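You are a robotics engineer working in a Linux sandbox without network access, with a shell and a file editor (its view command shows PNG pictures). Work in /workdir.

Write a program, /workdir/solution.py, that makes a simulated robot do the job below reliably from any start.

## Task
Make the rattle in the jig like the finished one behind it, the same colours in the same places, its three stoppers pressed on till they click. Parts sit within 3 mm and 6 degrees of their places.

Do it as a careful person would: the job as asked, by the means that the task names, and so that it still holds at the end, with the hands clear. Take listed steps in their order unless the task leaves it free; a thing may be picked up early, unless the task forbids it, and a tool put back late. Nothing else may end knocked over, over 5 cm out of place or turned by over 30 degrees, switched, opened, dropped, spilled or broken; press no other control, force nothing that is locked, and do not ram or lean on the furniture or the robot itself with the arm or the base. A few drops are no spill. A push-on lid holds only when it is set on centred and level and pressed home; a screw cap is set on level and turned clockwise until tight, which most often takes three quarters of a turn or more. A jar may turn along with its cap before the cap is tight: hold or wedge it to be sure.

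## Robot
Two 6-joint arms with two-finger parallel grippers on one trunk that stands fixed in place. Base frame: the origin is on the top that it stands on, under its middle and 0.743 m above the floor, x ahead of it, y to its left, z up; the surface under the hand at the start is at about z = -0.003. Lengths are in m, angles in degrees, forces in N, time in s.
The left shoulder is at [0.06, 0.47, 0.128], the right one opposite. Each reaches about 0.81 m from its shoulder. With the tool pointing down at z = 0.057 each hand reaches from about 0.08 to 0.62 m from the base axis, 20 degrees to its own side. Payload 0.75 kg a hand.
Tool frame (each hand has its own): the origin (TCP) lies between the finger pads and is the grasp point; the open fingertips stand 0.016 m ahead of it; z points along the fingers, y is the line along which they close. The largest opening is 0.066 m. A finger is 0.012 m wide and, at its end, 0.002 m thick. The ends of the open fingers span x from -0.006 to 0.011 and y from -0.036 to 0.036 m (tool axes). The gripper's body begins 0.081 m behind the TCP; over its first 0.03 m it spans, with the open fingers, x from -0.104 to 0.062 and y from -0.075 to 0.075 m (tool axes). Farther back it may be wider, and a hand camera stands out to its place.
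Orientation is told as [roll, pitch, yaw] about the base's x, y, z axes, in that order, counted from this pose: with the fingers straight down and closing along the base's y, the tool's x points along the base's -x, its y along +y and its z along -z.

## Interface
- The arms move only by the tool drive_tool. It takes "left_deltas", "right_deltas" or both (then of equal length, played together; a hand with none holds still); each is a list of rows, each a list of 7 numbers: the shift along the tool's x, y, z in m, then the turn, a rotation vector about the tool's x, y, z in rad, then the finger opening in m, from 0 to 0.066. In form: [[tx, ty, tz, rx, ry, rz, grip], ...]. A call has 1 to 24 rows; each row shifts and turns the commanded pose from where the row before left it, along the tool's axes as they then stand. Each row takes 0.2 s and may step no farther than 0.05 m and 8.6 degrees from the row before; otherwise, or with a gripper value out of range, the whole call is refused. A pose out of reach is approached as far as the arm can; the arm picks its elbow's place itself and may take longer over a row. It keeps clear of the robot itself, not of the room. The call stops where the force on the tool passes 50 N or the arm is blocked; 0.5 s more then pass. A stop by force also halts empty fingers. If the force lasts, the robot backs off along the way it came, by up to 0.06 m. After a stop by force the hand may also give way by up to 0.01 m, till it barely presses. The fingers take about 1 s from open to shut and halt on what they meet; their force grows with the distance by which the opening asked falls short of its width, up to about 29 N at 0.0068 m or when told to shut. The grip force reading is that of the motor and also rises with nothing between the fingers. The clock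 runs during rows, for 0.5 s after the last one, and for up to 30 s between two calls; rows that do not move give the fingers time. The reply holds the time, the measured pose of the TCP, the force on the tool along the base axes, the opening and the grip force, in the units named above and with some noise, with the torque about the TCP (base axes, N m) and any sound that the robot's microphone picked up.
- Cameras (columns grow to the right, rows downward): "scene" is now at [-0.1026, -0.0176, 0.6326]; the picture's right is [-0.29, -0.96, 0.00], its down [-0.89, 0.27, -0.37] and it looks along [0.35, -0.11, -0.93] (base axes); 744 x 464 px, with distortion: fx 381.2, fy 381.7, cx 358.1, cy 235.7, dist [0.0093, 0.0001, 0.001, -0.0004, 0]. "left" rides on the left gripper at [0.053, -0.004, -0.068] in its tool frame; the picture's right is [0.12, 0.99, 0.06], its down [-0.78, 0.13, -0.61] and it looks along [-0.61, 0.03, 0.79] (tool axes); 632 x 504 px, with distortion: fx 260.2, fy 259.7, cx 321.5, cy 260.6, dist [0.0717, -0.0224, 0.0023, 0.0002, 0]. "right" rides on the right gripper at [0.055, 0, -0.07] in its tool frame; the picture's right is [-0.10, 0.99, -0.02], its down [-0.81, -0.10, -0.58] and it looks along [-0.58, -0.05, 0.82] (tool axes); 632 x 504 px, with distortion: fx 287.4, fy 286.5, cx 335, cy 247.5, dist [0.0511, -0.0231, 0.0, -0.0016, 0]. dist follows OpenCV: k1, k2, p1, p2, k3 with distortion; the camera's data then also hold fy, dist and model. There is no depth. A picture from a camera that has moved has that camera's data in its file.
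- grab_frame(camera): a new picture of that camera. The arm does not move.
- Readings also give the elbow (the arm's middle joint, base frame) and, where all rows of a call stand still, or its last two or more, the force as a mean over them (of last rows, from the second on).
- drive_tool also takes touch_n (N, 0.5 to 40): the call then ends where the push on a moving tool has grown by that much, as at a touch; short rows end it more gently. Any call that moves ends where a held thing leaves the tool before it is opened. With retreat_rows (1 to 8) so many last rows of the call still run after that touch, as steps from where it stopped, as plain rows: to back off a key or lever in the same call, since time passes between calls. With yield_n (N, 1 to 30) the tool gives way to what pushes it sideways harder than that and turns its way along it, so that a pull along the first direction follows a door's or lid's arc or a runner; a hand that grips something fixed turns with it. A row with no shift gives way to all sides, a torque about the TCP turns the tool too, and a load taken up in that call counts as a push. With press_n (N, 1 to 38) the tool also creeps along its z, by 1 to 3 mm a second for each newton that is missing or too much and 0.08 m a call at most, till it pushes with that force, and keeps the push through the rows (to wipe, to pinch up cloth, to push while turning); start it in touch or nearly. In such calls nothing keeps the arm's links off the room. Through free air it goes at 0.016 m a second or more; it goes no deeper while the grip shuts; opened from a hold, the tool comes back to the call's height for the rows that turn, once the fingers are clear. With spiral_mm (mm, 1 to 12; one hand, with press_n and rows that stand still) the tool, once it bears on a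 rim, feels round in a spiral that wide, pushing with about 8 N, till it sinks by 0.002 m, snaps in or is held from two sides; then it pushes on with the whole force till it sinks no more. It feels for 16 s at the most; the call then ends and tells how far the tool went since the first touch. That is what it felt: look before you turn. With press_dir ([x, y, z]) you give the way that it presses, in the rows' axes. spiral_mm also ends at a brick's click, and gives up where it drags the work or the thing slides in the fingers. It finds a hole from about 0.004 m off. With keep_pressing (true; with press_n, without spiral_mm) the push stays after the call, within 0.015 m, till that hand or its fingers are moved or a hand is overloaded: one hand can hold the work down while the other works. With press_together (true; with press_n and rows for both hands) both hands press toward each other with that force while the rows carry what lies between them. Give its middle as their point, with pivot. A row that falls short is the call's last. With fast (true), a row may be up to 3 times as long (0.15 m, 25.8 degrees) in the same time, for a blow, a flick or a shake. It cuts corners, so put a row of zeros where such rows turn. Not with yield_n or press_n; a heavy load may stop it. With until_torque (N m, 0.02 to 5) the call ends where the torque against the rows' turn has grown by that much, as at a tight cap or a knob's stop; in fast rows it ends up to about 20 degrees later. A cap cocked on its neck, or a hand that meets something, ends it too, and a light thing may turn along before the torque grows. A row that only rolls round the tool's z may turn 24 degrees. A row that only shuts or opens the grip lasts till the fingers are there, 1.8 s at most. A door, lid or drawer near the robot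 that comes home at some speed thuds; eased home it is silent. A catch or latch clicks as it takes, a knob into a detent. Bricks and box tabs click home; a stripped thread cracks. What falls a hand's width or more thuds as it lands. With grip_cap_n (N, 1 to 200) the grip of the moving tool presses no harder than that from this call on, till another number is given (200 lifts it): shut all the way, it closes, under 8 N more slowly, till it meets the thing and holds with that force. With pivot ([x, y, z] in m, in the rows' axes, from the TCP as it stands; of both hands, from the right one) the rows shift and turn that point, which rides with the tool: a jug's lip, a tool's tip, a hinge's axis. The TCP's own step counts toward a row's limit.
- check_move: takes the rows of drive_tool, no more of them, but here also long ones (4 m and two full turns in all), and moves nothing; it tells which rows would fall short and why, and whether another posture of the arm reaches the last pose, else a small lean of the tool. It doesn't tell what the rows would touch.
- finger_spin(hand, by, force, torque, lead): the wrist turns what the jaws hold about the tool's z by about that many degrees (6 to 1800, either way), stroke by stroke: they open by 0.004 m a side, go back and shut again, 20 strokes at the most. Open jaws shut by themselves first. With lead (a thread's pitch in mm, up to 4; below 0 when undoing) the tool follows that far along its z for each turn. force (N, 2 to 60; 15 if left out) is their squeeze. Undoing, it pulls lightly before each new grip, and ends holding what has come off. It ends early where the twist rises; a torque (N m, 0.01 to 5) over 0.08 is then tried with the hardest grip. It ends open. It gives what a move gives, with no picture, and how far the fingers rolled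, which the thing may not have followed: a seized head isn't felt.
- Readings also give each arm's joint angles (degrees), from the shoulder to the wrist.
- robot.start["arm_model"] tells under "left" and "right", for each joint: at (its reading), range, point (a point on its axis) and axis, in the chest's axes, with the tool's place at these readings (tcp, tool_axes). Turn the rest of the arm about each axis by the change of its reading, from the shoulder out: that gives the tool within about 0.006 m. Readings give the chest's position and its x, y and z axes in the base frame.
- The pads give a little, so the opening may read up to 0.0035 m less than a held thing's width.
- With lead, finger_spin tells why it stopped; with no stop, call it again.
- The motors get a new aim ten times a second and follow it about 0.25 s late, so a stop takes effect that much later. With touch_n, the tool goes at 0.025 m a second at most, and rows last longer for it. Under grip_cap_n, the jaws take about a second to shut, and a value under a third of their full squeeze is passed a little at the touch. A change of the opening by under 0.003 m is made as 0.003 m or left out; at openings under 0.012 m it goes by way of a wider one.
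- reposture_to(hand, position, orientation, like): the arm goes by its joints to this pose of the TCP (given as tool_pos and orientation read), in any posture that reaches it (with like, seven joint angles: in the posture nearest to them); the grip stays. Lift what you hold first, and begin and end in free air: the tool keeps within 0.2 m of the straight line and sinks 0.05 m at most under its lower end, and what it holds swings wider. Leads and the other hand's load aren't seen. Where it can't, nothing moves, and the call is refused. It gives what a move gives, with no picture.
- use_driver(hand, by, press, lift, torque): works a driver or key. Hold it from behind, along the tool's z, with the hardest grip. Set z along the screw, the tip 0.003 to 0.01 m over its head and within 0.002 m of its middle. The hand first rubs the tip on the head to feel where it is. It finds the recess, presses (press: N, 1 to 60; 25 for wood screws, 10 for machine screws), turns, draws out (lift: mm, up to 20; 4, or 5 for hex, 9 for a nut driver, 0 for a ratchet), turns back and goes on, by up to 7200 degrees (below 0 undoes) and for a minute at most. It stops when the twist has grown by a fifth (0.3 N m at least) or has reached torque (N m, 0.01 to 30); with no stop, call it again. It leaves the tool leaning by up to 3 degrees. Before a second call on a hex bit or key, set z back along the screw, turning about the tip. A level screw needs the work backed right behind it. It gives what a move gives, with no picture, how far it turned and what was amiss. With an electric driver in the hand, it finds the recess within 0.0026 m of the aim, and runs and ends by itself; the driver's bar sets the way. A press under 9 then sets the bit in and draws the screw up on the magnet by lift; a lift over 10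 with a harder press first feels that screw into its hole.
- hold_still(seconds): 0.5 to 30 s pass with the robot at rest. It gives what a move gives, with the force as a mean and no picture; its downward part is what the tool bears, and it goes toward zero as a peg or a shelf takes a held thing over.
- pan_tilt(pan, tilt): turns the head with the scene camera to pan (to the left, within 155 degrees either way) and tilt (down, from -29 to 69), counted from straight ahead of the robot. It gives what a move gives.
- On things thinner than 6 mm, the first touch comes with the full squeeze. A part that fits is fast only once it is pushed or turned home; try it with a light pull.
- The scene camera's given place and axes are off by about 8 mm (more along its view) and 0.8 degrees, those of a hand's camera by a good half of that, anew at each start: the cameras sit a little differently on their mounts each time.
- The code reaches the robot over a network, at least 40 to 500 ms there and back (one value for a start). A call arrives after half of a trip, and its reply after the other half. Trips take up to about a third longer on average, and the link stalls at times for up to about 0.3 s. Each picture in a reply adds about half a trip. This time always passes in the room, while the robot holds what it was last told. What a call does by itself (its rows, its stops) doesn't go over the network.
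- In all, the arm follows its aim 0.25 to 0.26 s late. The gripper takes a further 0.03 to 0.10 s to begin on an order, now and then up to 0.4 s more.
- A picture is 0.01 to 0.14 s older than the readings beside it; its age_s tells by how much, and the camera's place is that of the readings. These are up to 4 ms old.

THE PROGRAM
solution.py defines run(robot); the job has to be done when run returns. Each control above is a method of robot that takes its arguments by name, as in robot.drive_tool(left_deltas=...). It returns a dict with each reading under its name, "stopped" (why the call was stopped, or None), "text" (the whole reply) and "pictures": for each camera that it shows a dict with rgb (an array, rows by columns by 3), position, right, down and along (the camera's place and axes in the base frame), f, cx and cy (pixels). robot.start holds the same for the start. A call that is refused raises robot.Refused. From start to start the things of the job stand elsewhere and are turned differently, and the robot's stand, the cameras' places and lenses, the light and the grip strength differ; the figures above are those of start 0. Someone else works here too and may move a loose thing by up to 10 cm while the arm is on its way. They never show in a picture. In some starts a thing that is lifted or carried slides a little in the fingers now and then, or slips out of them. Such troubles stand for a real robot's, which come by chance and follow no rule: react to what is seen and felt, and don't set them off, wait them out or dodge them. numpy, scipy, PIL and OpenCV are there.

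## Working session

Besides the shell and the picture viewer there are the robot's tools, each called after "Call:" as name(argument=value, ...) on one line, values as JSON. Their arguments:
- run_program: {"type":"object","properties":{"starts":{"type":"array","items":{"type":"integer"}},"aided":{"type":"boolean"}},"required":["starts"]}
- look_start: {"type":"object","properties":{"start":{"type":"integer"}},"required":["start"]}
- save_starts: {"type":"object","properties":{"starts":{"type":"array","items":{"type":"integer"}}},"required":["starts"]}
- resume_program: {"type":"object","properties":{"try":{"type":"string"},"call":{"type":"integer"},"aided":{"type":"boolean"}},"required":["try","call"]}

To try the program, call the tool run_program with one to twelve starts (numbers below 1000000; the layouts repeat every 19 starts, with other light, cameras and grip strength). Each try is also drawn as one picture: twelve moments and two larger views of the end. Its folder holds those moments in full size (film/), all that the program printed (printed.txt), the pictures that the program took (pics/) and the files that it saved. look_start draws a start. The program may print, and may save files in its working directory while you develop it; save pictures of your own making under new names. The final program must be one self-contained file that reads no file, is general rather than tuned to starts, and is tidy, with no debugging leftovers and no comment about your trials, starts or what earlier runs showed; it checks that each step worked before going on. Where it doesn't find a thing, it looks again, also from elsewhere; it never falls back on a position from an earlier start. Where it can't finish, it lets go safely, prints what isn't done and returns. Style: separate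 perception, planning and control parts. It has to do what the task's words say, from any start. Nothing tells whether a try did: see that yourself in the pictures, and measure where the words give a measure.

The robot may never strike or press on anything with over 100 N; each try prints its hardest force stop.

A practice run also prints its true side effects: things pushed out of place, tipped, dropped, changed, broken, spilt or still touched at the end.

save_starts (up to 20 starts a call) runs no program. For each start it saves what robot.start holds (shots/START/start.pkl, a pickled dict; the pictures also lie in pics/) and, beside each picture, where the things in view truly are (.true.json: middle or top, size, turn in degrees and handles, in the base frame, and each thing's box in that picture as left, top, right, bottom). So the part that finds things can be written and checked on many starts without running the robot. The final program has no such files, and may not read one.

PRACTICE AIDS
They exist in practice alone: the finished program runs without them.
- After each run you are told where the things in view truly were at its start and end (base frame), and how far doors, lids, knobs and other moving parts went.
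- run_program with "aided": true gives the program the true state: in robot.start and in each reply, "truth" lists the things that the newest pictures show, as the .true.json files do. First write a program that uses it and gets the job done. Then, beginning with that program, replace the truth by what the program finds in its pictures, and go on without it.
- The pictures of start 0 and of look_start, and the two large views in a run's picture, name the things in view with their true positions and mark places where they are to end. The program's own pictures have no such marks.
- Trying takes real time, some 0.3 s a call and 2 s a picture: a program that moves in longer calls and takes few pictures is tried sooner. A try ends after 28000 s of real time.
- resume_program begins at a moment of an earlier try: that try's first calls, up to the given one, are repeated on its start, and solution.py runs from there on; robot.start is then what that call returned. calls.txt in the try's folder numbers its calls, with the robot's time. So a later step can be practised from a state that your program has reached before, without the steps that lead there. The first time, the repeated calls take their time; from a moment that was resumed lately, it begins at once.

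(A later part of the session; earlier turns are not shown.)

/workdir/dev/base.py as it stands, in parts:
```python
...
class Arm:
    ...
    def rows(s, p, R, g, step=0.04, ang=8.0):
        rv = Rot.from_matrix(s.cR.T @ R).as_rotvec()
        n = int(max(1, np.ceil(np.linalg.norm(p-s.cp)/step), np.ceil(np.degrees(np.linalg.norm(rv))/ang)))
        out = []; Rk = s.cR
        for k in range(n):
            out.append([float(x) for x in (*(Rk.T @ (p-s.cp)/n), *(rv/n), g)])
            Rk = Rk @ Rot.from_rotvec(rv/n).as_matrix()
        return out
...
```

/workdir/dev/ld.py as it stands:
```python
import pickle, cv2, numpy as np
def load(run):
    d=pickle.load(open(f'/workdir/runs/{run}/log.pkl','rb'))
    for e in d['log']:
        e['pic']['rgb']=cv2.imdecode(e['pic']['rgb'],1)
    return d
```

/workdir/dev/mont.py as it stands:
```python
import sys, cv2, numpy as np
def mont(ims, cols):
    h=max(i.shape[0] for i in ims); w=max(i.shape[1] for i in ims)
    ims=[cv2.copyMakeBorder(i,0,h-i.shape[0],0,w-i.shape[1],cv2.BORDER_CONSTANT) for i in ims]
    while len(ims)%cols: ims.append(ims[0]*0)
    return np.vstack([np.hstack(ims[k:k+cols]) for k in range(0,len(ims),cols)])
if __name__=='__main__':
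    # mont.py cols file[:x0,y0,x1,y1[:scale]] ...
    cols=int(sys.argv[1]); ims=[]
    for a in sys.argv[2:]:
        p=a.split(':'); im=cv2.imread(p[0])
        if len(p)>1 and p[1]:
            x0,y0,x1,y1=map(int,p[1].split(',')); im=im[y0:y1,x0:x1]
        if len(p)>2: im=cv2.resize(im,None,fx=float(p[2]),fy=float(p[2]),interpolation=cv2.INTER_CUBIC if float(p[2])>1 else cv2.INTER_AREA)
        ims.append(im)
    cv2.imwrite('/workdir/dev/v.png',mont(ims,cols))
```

```bash
cd /workdir
cat > dev/ba1.py <<'EOF'
import sys; sys.path.insert(0,'/workdir/dev')
from ld import *
from mont import mont
from scipy.optimize import least_squares
from scipy.spatial.transform import Rotation as Rot
def T(R=np.eye(3),t=(0,0,0)):
    M=np.eye(4); M[:3,:3]=R; M[:3,3]=t; return M
def tw(x): return T(Rot.from_rotvec(x[:3]).as_matrix(),x[3:6])
def ap(M,P): return P@M[:3,:3].T+M[:3,3]
inv=np.linalg.inv
class View:
    def __init__(s,p):
        s.rgb=p['rgb'].astype(np.float32); s.f=np.array([p['f'],p['fy']]); s.c=np.array([p['cx'],p['cy']]); s.dist=np.array(p['dist'])
        U,_,Vt=np.linalg.svd(np.array([p['right'],p['down'],p['along']]).T); s.T=T(U@Vt,p['position'])
    def project(s,P):
        q=P[...,:2]/np.maximum(P[...,2:],1e-3); q=np.clip(q,-3,3); x,y=q[...,0],q[...,1]; r=np.minimum(x*x+y*y,3.0); k1,k2,p1,p2,k3=s.dist
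        g=1+r*(k1+r*(k2+r*k3))
        return np.stack([x*g+2*p1*x*y+p2*(r+2*x*x),y*g+p1*(r+2*y*y)+2*p2*x*y],-1)*s.f+s.c
    def sample(s,uv,img=None):
        uv=uv.astype(np.float32)
        return cv2.remap(s.rgb if img is None else img,uv[...,0],uv[...,1],cv2.INTER_LINEAR,borderMode=cv2.BORDER_REPLICATE)
G=dict(px=.16,pw=.046,pz=.010,rx0=-.036,rx1=.125,ry1=.0365,rz=.0186,ex1=.150,ew=.022,ez=.0186,hx0=-.15,a=-.045,tz=.022,x1=-.022,x2=.044,x3=.11,pr=.002,top=.064,sx=.148,sy=.035,sr=.0045,sz=.0112,ty=0.0,tp=.003)
def boxes(g):
    g=type('g',(),g)
    return np.array([[[-g.px,-g.pw,0],[g.px,g.pw,g.pz]],[[g.rx0,-g.ry1,g.pz],[g.rx1,-.023,g.rz]],[[g.rx0,.023,g.pz],[g.rx1,g.ry1,g.rz]],[[.136,-g.ew,g.pz],[g.ex1,g.ew,g.ez]],[[g.hx0,-g.ew,g.pz],[-.136,g.ew,g.ez]],[[g.a,-.023,g.pz],[.136,.023,g.tz]],[[-.136,-.013,g.pz],[g.a,.013,g.tz]]]+[[[x-.002,-.002,g.tz],[x+.002,.002,g.top]] for x in (g.x1,g.x2,g.x3)])
MAT=np.array([0,1,1,1,1,1,1,0,0,0,-1])
def cast(B,eye,P):
    d=P-eye; t=(B[None]-eye)/(d[:,None,None,:]+1e-12); t0=t.min(2).max(-1); t1=t.max(2).min(-1)
    t0=np.where((t0<t1)&(t0>0),t0,np.inf); return np.where(np.isfinite(t0.min(1)),t0.argmin(1),-1),t0.min(1)
def samples(g,eye):
    B=boxes(g); P=[];Tn=[];Nn=[];O=[]
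    for k,b in enumerate(B[:5]):
        for ax in range(2):
            i,j=[a for a in range(3) if a!=ax]
            for si in (0,1):
                for sj in (0,1):
                    n=max(2,int((boxes(G0)[k][1,ax]-boxes(G0)[k][0,ax])/.004)); p=np.zeros((n,3)); p[:,ax]=b[0,ax]+(np.arange(n)+.5)/n*(b[1,ax]-b[0,ax]); p[:,i]=b[si,i]; p[:,j]=b[sj,j]
                    o=np.zeros(3); o[i]=2*si-1; o[j]=2*sj-1
                    P.append(p); Tn.append(np.tile(np.eye(3)[ax],(n,1))); Nn.append(np.tile(o,(n,1))); O+=[k]*n
    for k,x in enumerate((g['x1'],g['x2'],g['x3'])):
        c=np.array([x,g['ty'],0]); v=c-eye; v[2]=0; v/=np.linalg.norm(v); sd=np.array([-v[1],v[0],0])
        for sg in (-1,1):
            z=np.linspace(.028,.058,14); P.append(c+sg*g['pr']*sd+z[:,None]*[0,0,1]); Tn.append(np.tile([0,0,1.],(14,1))); Nn.append(np.tile(sg*sd,(14,1))); O+=[7+k]*14
        P.append((c+[0,0,g['top']]+v*0.0008)[None]); Tn.append(sd[None]); Nn.append((v+[0,0,1])[None]); O+=[7+k]
        P.append((c+[0,0,g['tz']]-v*g['pr'])[None]); Tn.append(sd[None]); Nn.append((-v-[0,0,1])[None]); O+=[7+k]
    for sx in (-1,1):
        for sy in (-1,1):
            a=np.arange(10)*np.pi/5; r=np.stack([np.cos(a),np.sin(a),0*a],1)
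            P.append(np.array([sx*g['sx'],sy*g['sy'],g['sz']])+r*g['sr']); Tn.append(np.cross([0,0,1],r)); Nn.append(r); O+=[20]*10
    return np.vstack(P),np.vstack(Tn),np.vstack(Nn),np.array(O)
G0=dict(G)
def warm(c): return (c[...,0]-c[...,2])/(c[...,0]+c[...,2]+20)
def measure(v,M,g,reach,mask):
    eye=inv(M)[:3,3]; P,Tn,Nn,O=samples(g,eye); B=boxes(g)
    out=np.cross(Tn,P-eye); out/=np.linalg.norm(out,axis=1)[:,None]; out*=np.sign((out*Nn).sum(1))[:,None]
    e=np.linalg.norm(P-eye,axis=1)[:,None]/v.f[0]
    hi,_=cast(B,eye,P-out*e*2); ho,_=cast(B,eye,P+out*e*3); ho1,_=cast(B,eye,P+out*e*.5); _,t=cast(B,eye,P)
    pin=(O>=7)&(O<20); scr=O==20
    ok=((hi==O)&(MAT[ho]!=MAT[hi])&((MAT[ho1]==MAT[ho])|pin))|(scr&(t>.99))
    sign=np.sign(MAT[hi]-MAT[ho])
    Pc=ap(M,P); uv=v.project(Pc); tt=v.project(ap(M,P+Tn*1e-4))-uv; n=np.stack([-tt[:,1],tt[:,0]],1); n/=np.linalg.norm(n,axis=1)[:,None]+1e-12
    n*=np.sign(((v.project(ap(M,P+out*1e-4))-uv)*n).sum(1))[:,None]
    H,W=v.rgb.shape[:2]
    ok&=(uv[:,0]>6)&(uv[:,0]<W-7)&(uv[:,1]>6)&(uv[:,1]<H-7)&(np.hypot(Pc[:,0],Pc[:,1])<1.35*Pc[:,2])
    ok&=v.sample(uv[None],mask)[0]==0
    idx=np.where(ok)[0]; uv=uv[idx]; n=n[idx]; sign=sign[idx]
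    k=np.arange(-reach-3,reach+4); tg=np.stack([-n[:,1],n[:,0]],1)
    pr=sum(v.sample(uv[:,None]+n[:,None]*k[None,:,None]+tg[:,None]*a) for a in (-1,0,1))/3
    w=np.where(scr[idx,None],0.4*np.log(pr.sum(-1)+30),warm(pr)*sign[:,None])
    sc=(w[:,:-6]+w[:,1:-5]+w[:,2:-4]-w[:,4:-2]-w[:,5:-1]-w[:,6:])/3
    gr=np.linalg.norm(pr[:,2:]-pr[:,:-2],axis=-1)
    b=(sc*np.exp(-.5*(k[3:-3]/reach/1.2)**2)).argmax(1); r=np.arange(len(b)); good=sc[r,b]>.05
    c=b+2; c=c+np.stack([gr[r,c-1],gr[r,c],gr[r,c+1]],1).argmax(1)-1
    g0,g1,g2=gr[r,c-1],gr[r,c],gr[r,c+1]; off=k[c+1]+np.clip(.5*(g2-g0)/np.maximum(2*g1-g0-g2,1e-3),-1,1)
    return idx[good],(uv+n*off[:,None])[good],n[good]
def fit(v,M,g,mask,reaches=(14,10,6,4,3,3)):
    for reach in reaches:
        idx,q,n=measure(v,M,g,reach,mask); P=samples(g,inv(M)[:3,3])[0][idx]
        f=lambda x:np.r_[((v.project(ap(tw(x)@M,P))-q)*n).sum(1),x[:3]*10,x[3:]*50]
        r=least_squares(f,np.zeros(6),loss='cauchy',f_scale=max(.5,reach/5),x_scale=[1,1,1,.1,.1,.1]); M=tw(r.x)@M
    return M,idx,q,n,r.fun[:-6]
def template(res):
    xs=np.arange(-.18,.1801,res); ys=np.arange(-.066,.0661,res); X,Y=np.meshgrid(xs,ys); t=np.full(X.shape,-.7,np.float32)
    for b,m in zip(boxes(G)[:7],MAT): t[(X>b[0,0])&(X<b[1,0])&(Y>b[0,1])&(Y<b[1,1])]=m
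    return cv2.GaussianBlur(t,(0,0),1)
def coarse(v,M,span,angs,scales):
    res=.003; t=template(res); best=(-1,None); w=cv2.GaussianBlur(warm(v.rgb),(0,0),1)
    X,Y=np.meshgrid(np.arange(-.18-span,.1801+span,res),np.arange(-.066-span,.0661+span,res)); P=np.stack([X,Y,0*X+.015],-1)
    for a in angs:
        for s in scales:
            M2=M@tw([0,0,np.radians(a),0,0,0]); M2[:3,3]*=s
            r=cv2.matchTemplate(v.sample(v.project(ap(M2,P)),w),t,cv2.TM_CCOEFF_NORMED); _,mx,_,(i,j)=cv2.minMaxLoc(r)
            if mx>best[0]: best=(mx,M2@T(t=(i*res-span,j*res-span,0)))
    return best
def fmask(d,cam):
    st=np.array([e['pic']['rgb'].max(-1) for e in d['log'][1:22]]); m=(np.percentile(st,80,axis=0)<95).astype(np.uint8)
    return cv2.dilate(cv2.morphologyEx(m,cv2.MORPH_CLOSE,np.ones((15,15))),np.ones((13,13)))
if __name__=='__main__':
  for run in sys.argv[1:]:
    d=load(run); st=[t for t in d['truth'] if t['name']=='rattle stick'][0]; s=st['size'][0]/.27
    J=T(Rot.from_euler('z',st['yaw'],degrees=True).as_matrix()*s,[*st['centre'][:2],st['centre'][2]-.037*s])
    mask=fmask(d,'right'); E=np.eye(4); g=dict(G); Vs=[View(e['pic']) for e in d['log'][1:22]]; Ms=[]
    for i,v in enumerate(Vs):
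        sc,M=coarse(v,inv(v.T@E)@J,.06 if i==0 else .021,range(-12,13,2) if i==0 else range(-4,5,2),[.9,.95,1,1.05,1.1])
        M,idx,q,n,r=fit(v,M,g,mask); Ms.append(M)
        if np.median(abs(r))<.6: E=inv(v.T)@J@inv(M)
    keys=[k for k in G if k not in ('px','a','tp')]
    for it in range(3):
        O=[fit(v,M,g,mask,(4,3)) for v,M in zip(Vs,Ms)]; Ms=[o[0] for o in O]
        H=np.zeros((len(keys),)*2); b=np.zeros(len(keys))
        for v,(M,idx,q,n,r) in zip(Vs,O):
            if np.median(abs(r))>.8: continue
            eye=inv(M)[:3,3]; f=lambda M,g:((v.project(ap(M,samples(g,eye)[0][idx]))-q)*n).sum(1)
            w=1/np.sqrt(1+(r/.7)**2)
            Jp=np.stack([(f(tw(np.eye(6)[j]*1e-5)@M,g)-r)/1e-5 for j in range(6)],1)*w[:,None]
            Jg=np.stack([(f(M,{**g,k:g[k]+1e-5})-r)/1e-5 for k in keys],1)*w[:,None]
            Jg-=Jp@np.linalg.lstsq(Jp,Jg,rcond=None)[0]; H+=Jg.T@Jg; b-=Jg.T@(r*w)
        dx=np.linalg.solve(H+np.eye(len(keys))*1e4,b)
        for k,x in zip(keys,dx): g[k]+=x
    O=[fit(v,M,g,mask,(4,3)) for v,M in zip(Vs,Ms)]
    print(run,round(s,3),{k:round(float(x)*1e3,1) for k,x in g.items()}); print([(len(o[1]),round(float(np.median(abs(o[4]))),2)) for o in O])
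    pickle.dump(dict(M=[o[0] for o in O],q=[np.median(abs(o[4])) for o in O],J=J,s=s),open(f'/workdir/dev/ba_{run}.pkl','wb'))
EOF
time python3 dev/ba1.py 007_start3 007_start19 007_start4 007_start14
```

```text
007_start3 0.974 {'px': 160.0, 'pw': 45.0, 'pz': 10.4, 'rx0': -36.0, 'rx1': 124.8, 'ry1': 36.2, 'rz': 19.0, 'ex1': 149.1, 'ew': 22.0, 'ez': 19.1, 'hx0': -150.1, 'a': -45.0, 'tz': 22.3, 'x1': -21.3, 'x2': 44.3, 'x3': 110.0, 'pr': 2.0, 'top': 64.2, 'sx': 147.3, 'sy': 35.3, 'sr': 3.7, 'sz': 11.1, 'ty': 0.2, 'tp': 3.0}
[(502, 0.27), (412, 0.13), (270, 0.16), (294, 0.14), (353, 0.16), (299, 0.13), (241, 0.47), (378, 0.13), (278, 0.14), (236, 0.1), (278, 0.12), (427, 0.15), (432, 0.12), (266, 0.11), (220, 0.54), (223, 0.13), (315, 0.1), (445, 0.21), (286, 0.16), (190, 0.14), (258, 0.19)]
007_start19 1.007 {'px': 160.0, 'pw': 45.2, 'pz': 10.4, 'rx0': -35.8, 'rx1': 125.0, 'ry1': 36.1, 'rz': 19.3, 'ex1': 149.2, 'ew': 21.9, 'ez': 19.3, 'hx0': -150.1, 'a': -45.0, 'tz': 22.6, 'x1': -21.2, 'x2': 44.6, 'x3': 110.3, 'pr': 2.0, 'top': 63.9, 'sx': 147.5, 'sy': 35.4, 'sr': 3.7, 'sz': 11.4, 'ty': -0.0, 'tp': 3.0}
[(416, 0.13), (401, 0.14), (225, 0.12), (357, 0.19), (409, 0.19), (308, 0.16), (343, 0.13), (433, 0.15), (299, 0.17), (297, 0.14), (289, 0.28), (418, 0.21), (436, 0.15), (91, 0.36), (203, 0.47), (190, 0.11), (299, 0.22), (342, 0.17), (265, 0.14), (239, 0.1), (203, 0.18)]
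007_start4 0.948 {'px': 160.0, 'pw': 45.1, 'pz': 10.0, 'rx0': -35.4, 'rx1': 125.0, 'ry1': 36.1, 'rz': 19.0, 'ex1': 149.0, 'ew': 21.8, 'ez': 19.0, 'hx0': -150.1, 'a': -45.0, 'tz': 21.5, 'x1': -20.9, 'x2': 44.6, 'x3': 110.5, 'pr': 1.8, 'top': 63.0, 'sx': 147.4, 'sy': 35.3, 'sr': 3.6, 'sz': 10.1, 'ty': 0.2, 'tp': 3.0}
[(441, 0.2), (430, 0.21), (423, 0.32), (526, 0.17), (506, 0.26), (424, 0.11), (381, 0.32), (445, 0.27), (331, 0.21), (378, 0.19), (448, 0.21), (441, 0.38), (438, 0.28), (382, 0.18), (295, 0.18), (382, 0.16), (391, 0.29), (432, 0.27), (394, 0.35), (236, 0.12), (405, 0.23)]
007_start14 1.022 {'px': 160.0, 'pw': 45.2, 'pz': 10.6, 'rx0': -36.0, 'rx1': 125.0, 'ry1': 36.2, 'rz': 19.4, 'ex1': 149.3, 'ew': 22.0, 'ez': 19.3, 'hx0': -150.8, 'a': -45.0, 'tz': 22.7, 'x1': -21.3, 'x2': 44.6, 'x3': 110.3, 'pr': 2.0, 'top': 64.2, 'sx': 147.4, 'sy': 35.4, 'sr': 3.7, 'sz': 11.7, 'ty': -0.1, 'tp': 3.0}
[(395, 0.18), (331, 0.19), (173, 0.1), (232, 0.21), (321, 0.14), (247, 0.36), (152, 0.1), (383, 0.14), (263, 0.13), (230, 0.11), (258, 0.12), (424, 0.19), (403, 0.14), (235, 0.31), (182, 0.46), (181, 0.1), (254, 0.24), (263, 0.18), (210, 0.28), (125, 0.07), (173, 0.15)]
real	0m36.965s
user	0m43.258s
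sys	0m0.132s
```

```bash
cd /workdir; cat > dev/err1.py <<'EOF'
from ba1 import *
np.set_printoptions(linewidth=200,suppress=True,precision=1)
R0=np.diag([-1.,1,-1])
JI=[0,1,3,4,5,6]
def chain(am,q):
    M=np.eye(4); ax=[];pt=[]
    for k,j in enumerate(JI):
        a=np.array(am['axis'][j]); a/=np.linalg.norm(a); p=np.array(am['point'][j])+[0,0,.128]
        ax.append(M[:3,:3]@a); pt.append(ap(M,p))
        R=Rot.from_rotvec(a*(q[k]-np.radians(am['at'][j]))).as_matrix(); M=M@T(R,p-R@p)
    U,_,Vt=np.linalg.svd(np.array(am['tool_axes']).T)
    return M@T(U@Vt,np.array(am['tcp'])+[0,0,.128]),np.array(ax),np.array(pt)
def diff(A,B): return np.r_[Rot.from_matrix(A[:3,:3]@B[:3,:3].T).as_rotvec(),A[:3,3]-B[:3,3]]
def ik(am,q,Tt):
    for _ in range(8):
        M,ax,pt=chain(am,q); q=q+np.linalg.lstsq(np.vstack([ax.T,np.cross(ax,M[:3,3]-pt).T]),diff(Tt,M),rcond=None)[0]
    return q
def pose(rep,side): return T(Rot.from_euler('xyz',rep[side+'_orientation'],degrees=True).as_matrix()@R0,rep[side+'_tool_pos'])
U=np.r_[[57.3]*3,[1e3]*3]
if __name__=='__main__':
 for run in sys.argv[1:]:
    d=load(run); b=pickle.load(open(f'/workdir/dev/ba_{run}.pkl','rb')); am=d['arm_model']['right']; D=[]
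    for e,M,qq in zip(d['log'][1:22],b['M'],b['q']):
        C=b['J']@inv(M); C[:3,:3]/=b['s']; Tr=pose(e['rep'],'right'); X=inv(Tr)@View(e['pic']).T
        q0=np.radians(e['rep']['right_joint angles'])[JI]; q=ik(am,q0,Tr); qc=ik(am,q,T(e['cR'],e['cp']))
        if run==sys.argv[1]: print(np.degrees(q0),'fk',(diff(chain(am,q0)[0],Tr)*U)[3:],'lag',np.degrees(qc-q).round(2)*10,'err',diff(C@inv(X),Tr)*U,round(qq,2))
        if qq<.4: D.append((q,qc,C,X,Tr))
    def grav(q):
        M,ax,pt=chain(am,q); ms=[(1,(pt[1]+pt[2])/2,.8),(2,(pt[2]+pt[4])/2,.7),(4,(pt[4]+M[:3,3])/2,.7),(5,ap(M,np.array([-.03,0,-.1])),.3)]
        return np.array([sum(m*np.cross(c-pt[j],[0,0,-9.8])@ax[j] for k,c,m in ms if k>=j) for j in range(6)])
    Gs=[grav(x[0]) for x in D]
    for name,use in (('off',(0,0)),('off+sag',(1,0)),('off+sag+lash',(1,1))):
        def f(x,pr=True):
            out=[]
            for (q,qc,C,X,Tr),g in zip(D,Gs):
                Cp=chain(am,q+x[:6]+use[0]*x[16:22]*g+use[1]*x[22:28]*np.tanh((qc-q)/.003))[0]@X@tw(x[6:12])
                W=T(t=b['J'][:3,3]+x[13:16])@tw([0,0,x[12],0,0,0])@T(t=-b['J'][:3,3])
                out.append(diff(W@C@inv(X),Cp@inv(X))*U)
            if not pr: return np.array(out)
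            return np.r_[(np.array(out)/[.2,.2,.2,.5,.5,.5]).ravel(),x[:6]/.05,x[6:9]/.008,x[9:12]/.004,x[12]/.006,x[13:16]/.001,x[16:22]/.02,x[22:28]/.01]
        r=least_squares(f,np.zeros(28),loss='soft_l1',x_scale=.01); x=r.x
        print(run,name,'rms',f(x,False).std(0).round(2)*10,'/10 off',x[:6]*57.3,'mount',x[6:12]*U,'sag',x[16:22]*57.3,'lash*10',x[22:28]*573)
EOF
cd dev; python3 err1.py 007_start3 007_start19 007_start4 007_start14
```

```text
[57.1  8.  86.7  0.2 84.7 51.2] fk [-0.3  0.1  0.4] lag [  4.5  11.8 -69.2  -0.8  63.2   2.6] err [ 3.3  2.8 -3.9 -6.7  2.5  3.5] 0.27
[57.2 10.6 95.9  0.1 72.5 51.3] fk [0.  0.2 0.1] lag [  3.8  -0.8 -44.5  -1.1  54.6   2.2] err [ 3.2  3.1 -4.9 -5.   3.1  2.6] 0.13
[ 57.3  14.4 100.6   0.1  64.   51.4] fk [-0.1  0.1  0.3] lag [  2.6 -12.2 -29.9  -0.3  52.1   0.8] err [ 3.1  2.9 -5.5 -4.2  2.6  2.2] 0.16
[54.3 17.  95.4  0.1 67.1 48.4] fk [-0.1 -0.3  0.2] lag [  0.6 -10.5 -38.7  -0.4  54.2  -1.1] err [ 3.4  2.8 -5.3 -3.8  2.8  2.4] 0.14
[59.9 23.5 83.   0.1 73.  54. ] fk [-0.3  0.   0.2] lag [  3.3  -2.8 -46.3  -0.5  55.    1.5] err [ 3.1  3.1 -4.8 -4.7  2.4  2.9] 0.16
[ 49.5   9.4 106.3   0.1  65.   43.4] fk [-0.6 -0.1  0. ] lag [ -0.  -29.7 -33.3  -0.6  56.5   0.3] err [ 3.6  2.3 -5.5 -3.3  2.8  1.6] 0.13
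[ 54.4   9.4 105.5   0.   65.2   3.7] fk [ 0.2 -0.3 -0.3] lag [  3.2 -14.8 -44.6   0.   59.4  -0.8] err [  1.3   3.4  -5.8 -11.7   2.9  23.4] 0.47
[ 54.6   9.4 105.4  -0.1  65.1 -40.9] fk [-0.3  0.1 -0.1] lag [  2.2 -15.7 -42.6   0.8  59.   -3.2] err [ 3.8  2.9 -5.4 -4.3  4.6  2.3] 0.13
[ 59.8  16.9  93.6  -0.1  68.8 -36.4] fk [-0.1  0.3  0. ] lag [  2.7  -5.6 -46.1   1.1  58.7   4.2] err [ 3.6  3.3 -5.1 -5.1  4.3  2.9] 0.14
[ 57.6  14.4  99.4  -0.1  66.7 -83.3] fk [-0.1  0.  -0.3] lag [ -0.2 -24.3 -39.7   0.5  58.9  -1.4] err [ 3.6  3.5 -5.3 -5.8  4.9  2.4] 0.1
[  59.4   12.2  102.4   -0.1   65.7 -126.2] fk [0.6 0.3 0.6] lag [  3.7 -24.4 -40.6   0.8  60.6  -0.6] err [ 3.4  3.8 -5.4 -7.1  4.2  2.7] 0.12
[ 46.6   0.  113.9   0.   66.1 -50. ] fk [ 0.  -0.1 -0. ] lag [  2.5 -22.2 -41.5  -0.7  63.    7.7] err [ 4.2  2.4 -5.3 -3.6  4.8  2.3] 0.15
[ 34.1  -8.1 123.3   0.4  65.  -62.2] fk [-0.4  0.  -0.4] lag [  6.8 -24.3 -44.1  -4.4  67.2   8.7] err [ 4.6  1.4 -5.4 -1.5  5.2  1.3] 0.12
[ 54.2   8.8 105.6   0.1  64.9  93.1] fk [-0.  -0.8 -0.2] lag [  4.8  -9.7 -44.6  -0.6  62.3   5.1] err [ 3.   2.9 -5.4 -5.   2.3  1.9] 0.11
[ 54.4   8.8 105.6   0.2  65.  128. ] fk [-0.7 -0.  -0.4] lag [  4.3  -9.6 -44.3  -1.6  60.1   8. ] err [ 6.   0.7 -5.5 -8.7  1.6 11.8] 0.54
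[ 72.3   6.9 116.  -30.   51.4  84.5] fk [-0.5 -0.4 -0.7] lag [  2.2 -32.4 -33.2  24.1  51.3 -40.5] err [ 3.4  2.9 -5.7 -6.2 -4.1 -2.5] 0.13
[48.  25.5 82.4 13.4 86.6 39.1] fk [-0.6  0.4 -0. ] lag [  2.9  -2.8 -48.3  -0.5  56.6  18.3] err [ 2.8  2.5 -4.8 -2.7  4.5  4.7] 0.1
[ 52.1   7.2 108.6  13.   54.4  39.3] fk [-0.2 -0.4 -0. ] lag [  4.2 -24.6 -40.4 -11.3  58.   22.8] err [ 3.2  3.2 -5.7 -0.7  3.5  5.3] 0.21
[61.4 19.7 88.5 -8.6 83.7 57.3] fk [ 0.2 -0.5  0. ] lag [  2.   -2.1 -48.9   2.2  57.5  -7. ] err [ 3.1  2.8 -4.8 -6.8  1.1 -0.1] 0.16
[ 64.7   6.9 105.4  -0.4  68.3  58.8] fk [-0.1  0.  -0.2] lag [  1.2 -21.6 -41.7   3.9  57.4  -0.2] err [ 2.8  3.  -5.3 -7.1  2.2  2.1] 0.14
[ 57.5  14.1 101.8  -0.2  63.6  51.5] fk [-0.1  0.1  0.2] lag [  0.6  -8.8 -42.3   2.3  56.5  -0.3] err [ 3.1  3.  -5.6 -4.4  2.9  2.3] 0.19
007_start3 off rms [0.7 1.7 0.7 3.1 5.5 3.9] /10 off [-0.9 -0.1 -0.5  4.8 -0.5  2.5] mount [-0.4 -0.1 -0.  -0.6 -0.2  1.2] sag [0. 0. 0. 0. 0. 0.] lash*10 [0. 0. 0. 0. 0. 0.]
007_start3 off+sag rms [0.9 1.7 0.7 2.8 5.1 3.5] /10 off [-0.9  0.   0.1  4.8 -0.5  2.5] mount [-0.4 -0.1 -0.  -0.6 -0.1  1. ] sag [ 0.  -0.  -0.2 -0.  -0.1  0. ] lash*10 [0. 0. 0. 0. 0. 0.]
007_start3 off+sag+lash rms [0.9 1.7 0.7 2.8 4.8 3.2] /10 off [-0.9 -0.2 -0.   4.8 -0.5  2.5] mount [-0.4 -0.1 -0.  -0.6 -0.2  1. ] sag [ 0.  -0.  -0.1 -0.2 -0.3  0. ] lash*10 [ 0.  -0.5  0.   1.  -0.2  0.1]
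007_start19 off rms [ 3.  15.5  0.8 50.7 37.2 21.3] /10 off [ 2.9  0.8 -0.2 -6.8 -1.1  1.7] mount [ -0.3  -0.2  -0.   -0.7   1.8 -13.2] sag [0. 0. 0. 0. 0. 0.] lash*10 [0. 0. 0. 0. 0. 0.]
007_start19 off+sag rms [ 3.1 15.6  0.8 50.6 36.6 21.6] /10 off [ 2.9  1.   0.4 -6.8 -1.2  1.7] mount [ -0.3  -0.2  -0.   -0.8   2.  -13.7] sag [ 0.  -0.  -0.2 -0.3 -0.1  0.1] lash*10 [0. 0. 0. 0. 0. 0.]
007_start19 off+sag+lash rms [ 3.1 15.6  0.8 50.1 36.4 21.6] /10 off [ 2.9  1.1  0.3 -6.8 -1.2  1.7] mount [ -0.2  -0.2  -0.   -0.9   2.  -13.8] sag [-0.  -0.  -0.2 -0.4 -0.2  0.1] lash*10 [ 0.8 -0.1 -0.1  0.3 -0.4  0. ]
007_start4 off rms [ 2.5  5.3  0.7 13.4  6.2  6.4] /10 off [ 2.1  0.  -0.1 -3.1 -3.   3.9] mount [-0.3 -0.2 -0.  -5.5  2.  -3.5] sag [0. 0. 0. 0. 0. 0.] lash*10 [0. 0. 0. 0. 0. 0.]
007_start4 off+sag rms [ 2.5  5.3  0.7 13.4  6.1  6.4] /10 off [ 2.1 -0.1  0.1 -3.1 -3.   3.9] mount [-0.3 -0.2 -0.  -5.5  1.9 -3.3] sag [ 0.   0.  -0.   0.3 -0.1  0.1] lash*10 [0. 0. 0. 0. 0. 0.]
007_start4 off+sag+lash rms [ 2.5  5.3  0.6 13.2  6.2  6.5] /10 off [ 2.1 -0.   0.1 -3.1 -3.   3.8] mount [-0.3 -0.2 -0.  -5.5  1.9 -3.3] sag [-0.   0.  -0.   0.3 -0.1 -0. ] lash*10 [-0.1  0.2  0.1 -0.8  0.  -1.2]
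007_start14 off rms [ 4.2  4.1  0.6 23.8 41.7 35.5] /10 off [ 1.2  0.3 -0.2 -1.7 -1.2  3.6] mount [ 0.2  0.   0.   1.3  0.2 -5.9] sag [0. 0. 0. 0. 0. 0.] lash*10 [0. 0. 0. 0. 0. 0.]
007_start14 off+sag rms [ 4.3  4.   0.7 23.9 41.7 35.5] /10 off [ 1.2  0.4  0.2 -1.7 -1.2  3.6] mount [ 0.3  0.   0.   1.3  0.2 -6. ] sag [ 0.  -0.  -0.1 -0.2 -0.1  0. ] lash*10 [0. 0. 0. 0. 0. 0.]
007_start14 off+sag+lash rms [ 4.3  4.   0.7 23.7 41.6 35.5] /10 off [ 1.2  0.4  0.2 -1.7 -1.2  3.6] mount [ 0.3  0.   0.   1.3  0.3 -6.1] sag [-0.  -0.  -0.1 -0.2 -0.2  0.1] lash*10 [ 0.4 -0.  -0.1  0.2 -0.4 -0.2]
```

```bash
cd /workdir/dev; python3 -c "
from err1 import *
ims=[]; X=[]
for s in range(38):
    d=pickle.load(open(f'../shots/{s}/start.pkl','rb'))
    for c in ('left','right'):
        v=View(d['pictures'][c]); M=inv(v.T)@pose(d,c); X.append(np.r_[inv(M)[:3,3]*1e3,Rot.from_matrix(inv(M)[:3,:3]).as_euler('zyx',degrees=True)])
        if s in (2,13) and c=='left':
            im=cv2.resize(d['pictures'][c]['rgb'][...,::-1],None,fx=4,fy=4,interpolation=cv2.INTER_CUBIC)
            im=(255*(im/255.)**.6).astype(np.uint8)
            for sg in (-1,1):
                uv=v.project(ap(M,np.array([[x,sg*.033,.016] for x in (-.006,0,.006)]+[[0,sg*.033,0]])))*4+1.5
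                for p in uv: cv2.circle(im,tuple(p.astype(int)),3,(0,0,255),-1)
                u,w=uv[1].astype(int); ims.append(im[w-120:w+220,u-170:u+170])
X=np.array(X); print(X.mean(0),X.std(0),X.min(0),X.max(0))
cv2.imwrite('v.png',mont(ims,4))
d=load('007_start3'); print(d['log'][0]['rep']['text'][-300:]); print([k for k in d['log'][0]['rep']][-6:])
"
```

```text
[ 50.5   1.4 -68.9  90.7 -34.9   0. ] [3.3 4.5 2.1 5.9 2.9 3.9] [ 43.9  -7.8 -71.9  77.2 -39.6  -7.2] [ 57.8  10.4 -65.  101.3 -30.1   7. ]
ight_joint angles: [-29.9, -16.2, 0.0, 104.2, 1.2, 92.8, -30.0]
right_elbow: [0.037, -0.4569, 0.4329]
right joints allow a turn about the tool's z of: [200.0, -140.0]
chest position: [-0.0001, 0.0003, 0.128]
chest axes: [[1.0, 0.0, 0.0], [0.0, 1.0, 0.0], [0.0, 0.0, 1.0]]
head pan, tilt: [-6.4, 57.7]
['right_joint angles', 'right_elbow', "right joints allow a turn about the tool's z of", 'chest position', 'chest axes', 'head pan, tilt']
```

View /workdir/dev/v.png

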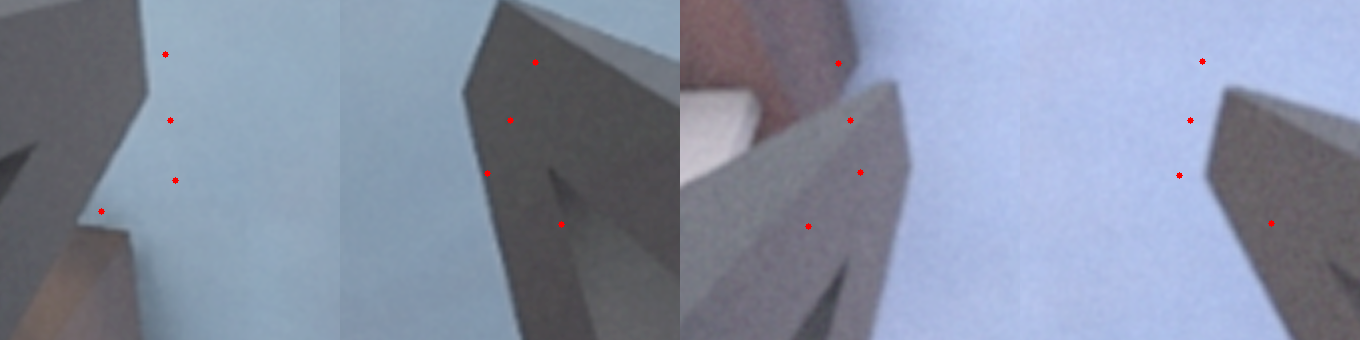

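```bash
cd /workdir/dev; cat > fing.py <<'EOF'
from err1 import *
F=dict(xa=.006,xb=-.004,zt=.016,fx=-.1,ux=.25,uy=.7,th=.0015)
def fs(g,h):
    P=[];D=[];O=[]
    for sg in (-1,1):
        a=np.array([g['xa'],sg*h,g['zt']]); b=np.array([g['xb'],sg*h,g['zt']]); c=a+[0,sg*g['th'],0]
        for p,q,o,n in ((a,b,[0,-sg,1],10),(b,b+.04*np.array([g['fx'],0,-1]),[-1,-sg,0],20),(c,c+.018*np.array([g['ux'],sg*g['uy'],-1]),[1,0,1],16)):
            t=np.linspace(.12,.88,n)[:,None]; P.append(p+t*(q-p)); D.append(np.tile(q-p,(n,1))); O.append(np.tile(o,(n,1)))
    return np.vstack(P),np.vstack(D),np.vstack(O)
def ffit(v,M0,g,h,co=True,x=None):
    L=np.log(cv2.GaussianBlur(v.rgb.max(-1),(0,0),1)+15); x=np.zeros(6) if x is None else x
    for it,reach in enumerate((8,5,3,3) if co else (3,3)):
        M=inv(tw(x))@M0; P,D,O=fs(g,h); uv=v.project(ap(M,P)); t=v.project(ap(M,P+D*.01))-uv; n=np.stack([-t[:,1],t[:,0]],1); n/=np.linalg.norm(n,axis=1)[:,None]
        n*=np.sign(((v.project(ap(M,P+O*1e-4))-uv)*n).sum(1))[:,None]
        if co and it==0:
            sh=np.stack(np.meshgrid(np.arange(-36,37,2),np.arange(-36,37,2)),-1).reshape(-1,1,2)
            for sl in (slice(0,46),slice(46,92)):
                sc=np.clip(v.sample(uv[sl]+3*n[sl]+sh,L)-v.sample(uv[sl]-3*n[sl]+sh,L),-.4,.4).mean(1); uv[sl]+=sh[sc.argmax()]
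        k=np.arange(-reach-2,reach+3); pr=v.sample(uv[:,None]+n[:,None]*k[None,:,None]).mean(-1); gr=pr[:,2:]-pr[:,:-2]
        c=gr[:,1:-1].argmax(1)+1; r=np.arange(len(c)); g0,g1,g2=gr[r,c-1],gr[r,c],gr[r,c+1]
        q=uv+n*(k[c+1]+np.clip(.5*(g2-g0)/np.maximum(2*g1-g0-g2,1e-3),-1,1))[:,None]; w=(g1>6)*1.
        f=lambda x,g=g:((v.project(ap(inv(tw(x))@M0,fs(g,h)[0]))-q)*n).sum(1)*w
        x=least_squares(lambda x:np.r_[f(x),x[:3]/.008*.3,x[3:]/.004*.3],x,loss='soft_l1',f_scale=.4,x_scale=[1,1,1,.1,.1,.1]).x
    return x,f
if __name__=='__main__':
    V=[]
    for s in range(38):
        d=pickle.load(open(f'../shots/{s}/start.pkl','rb'))
        for c in ('left','right'):
            v=View(d['pictures'][c]); V.append([v,inv(v.T)@pose(d,c),d[c+'_opening']/2,None])
    g=dict(F)
    for it in range(4):
        H=np.zeros((7,7)); b=np.zeros(7); med=[]
        for e in V:
            x,f=ffit(e[0],e[1],g,e[2],it<2,None if it<2 else e[3]); e[3]=x; r=f(x); w=1/np.sqrt(1+(r/.5)**2); med.append(np.median(abs(r)))
            Jp=np.vstack([np.stack([(f(x+np.eye(6)[j]*1e-6)-r)/1e-6*w for j in range(6)],1),np.diag([.3/.008]*3+[.3/.004]*3)])
            Jg=np.vstack([np.stack([(f(x,{**g,k:g[k]+1e-6})-r)/1e-6*w for k in g],1),np.zeros((6,7))]); rr=np.r_[r*w,x[:3]*.3/.008,x[3:]*.3/.004]
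            Jg-=Jp@np.linalg.lstsq(Jp,Jg,rcond=None)[0]; H+=Jg.T@Jg; b-=Jg.T@rr
        for k,dx in zip(g,np.linalg.solve(H,b)): g[k]+=dx
        X=np.array([e[3] for e in V])*U
        print({k:round(float(x),4) for k,x in g.items()},np.percentile(med,[50,90,100])*10,'mean',X.mean(0),'std*10',X.std(0)*10)
EOF
python3 fing.py
```

```text
{'xa': 0.008, 'xb': -0.0022, 'zt': 0.017, 'fx': -0.1609, 'ux': 0.2243, 'uy': 0.3965, 'th': 0.0006} [2.5 4.1 5.6] mean [-3.6  0.6 -0.1 -2.  -4.4  0.2] std*10 [15.2 13.6  8.6 29.8 34.6 54.4]
{'xa': 0.0079, 'xb': -0.002, 'zt': 0.0171, 'fx': -0.1593, 'ux': 0.2633, 'uy': 0.2716, 'th': 0.0016} [0.9 1.8 6.7] mean [-0.   0.2 -0.1 -1.4  0.3 -0. ] std*10 [ 8.2 14.5  9.6 31.2 28.5 50.2]
{'xa': 0.008, 'xb': -0.002, 'zt': 0.0171, 'fx': -0.1594, 'ux': 0.2663, 'uy': 0.2595, 'th': 0.0015} [0.7 1.3 3.7] mean [-0.1  0.3 -0.2 -1.5 -0.  -0. ] std*10 [ 8.5 14.6  9.7 30.8 27.4 50.4]
{'xa': 0.0081, 'xb': -0.002, 'zt': 0.0171, 'fx': -0.1594, 'ux': 0.2656, 'uy': 0.2602, 'th': 0.0014} [0.7 1.3 3.9] mean [-0.   0.2 -0.1 -1.4  0.  -0. ] std*10 [ 8.5 14.5  9.8 30.8 27.4 50.3]
```

```bash
cd /workdir
cat > solution.py <<'EOF'
import numpy as np, pickle
from scipy.spatial.transform import Rotation as Rot
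EOF
sed -n '/^def T(/,/^inv=/p' dev/ba1.py >> solution.py; sed -n '/^R0=/,/^def pose/p' dev/err1.py >> solution.py; cat >> solution.py <<'EOF'
def run(robot):
    log=[]; rng=np.random.default_rng(0)
    for side,P in (('right',[[.28,-.05,.13],[.3,-.4,.1]]),('left',[[.3,.2,.1]])):
        am=robot.start['arm_model'][side]; C=pose(robot.start,side); q=ik(am,np.radians(am['at'])[JI],C)
        def go(qc,n=1,still=0):
            nonlocal C,q
            N=chain(am,qc)[0]; d=diff(N,C); rows=[]; C0=C
            for k in range(1,n+1):
                Nk=T(Rot.from_rotvec(d[:3]*k/n).as_matrix()@C0[:3,:3],C0[:3,3]+d[3:]*k/n); D=inv(C)@Nk; C=Nk
                rows.append([*map(float,D[:3,3]),*map(float,Rot.from_matrix(D[:3,:3]).as_rotvec()),.066])
            rep=robot.drive_tool(**{side+'_deltas':rows+[[0,0,0,0,0,0,.066]]*still})
            q=ik(am,q,pose(rep,side)); log.append((side,n,still,qc,q,rep['clock'],np.radians(rep[side+'_joint angles'])[JI],rep[side+'_ft_force'],rep[side+'_ft_torque']))
            return rep
        for p in P:
            q0=ik(am,q,T(R0,p)); go(q0,14); qc=q0
            for i in range(60):
                qc=q0+(qc-q0)*.85+np.radians(rng.normal(size=6)*(.7 if i%3==0 else .25))
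                go(qc,1,0)
                if i%10==9: go(qc,1,3)
    rep=robot.drive_tool(left_deltas=[[-.05,0,0,0,0,0,.066]]*10); print({k:v for k,v in rep.items() if k not in ('text',) and not k.startswith(('right','chest'))})
    pickle.dump((log,robot.start['arm_model']),open('log.pkl','wb'))
EOF
```

```text
(no output)
```

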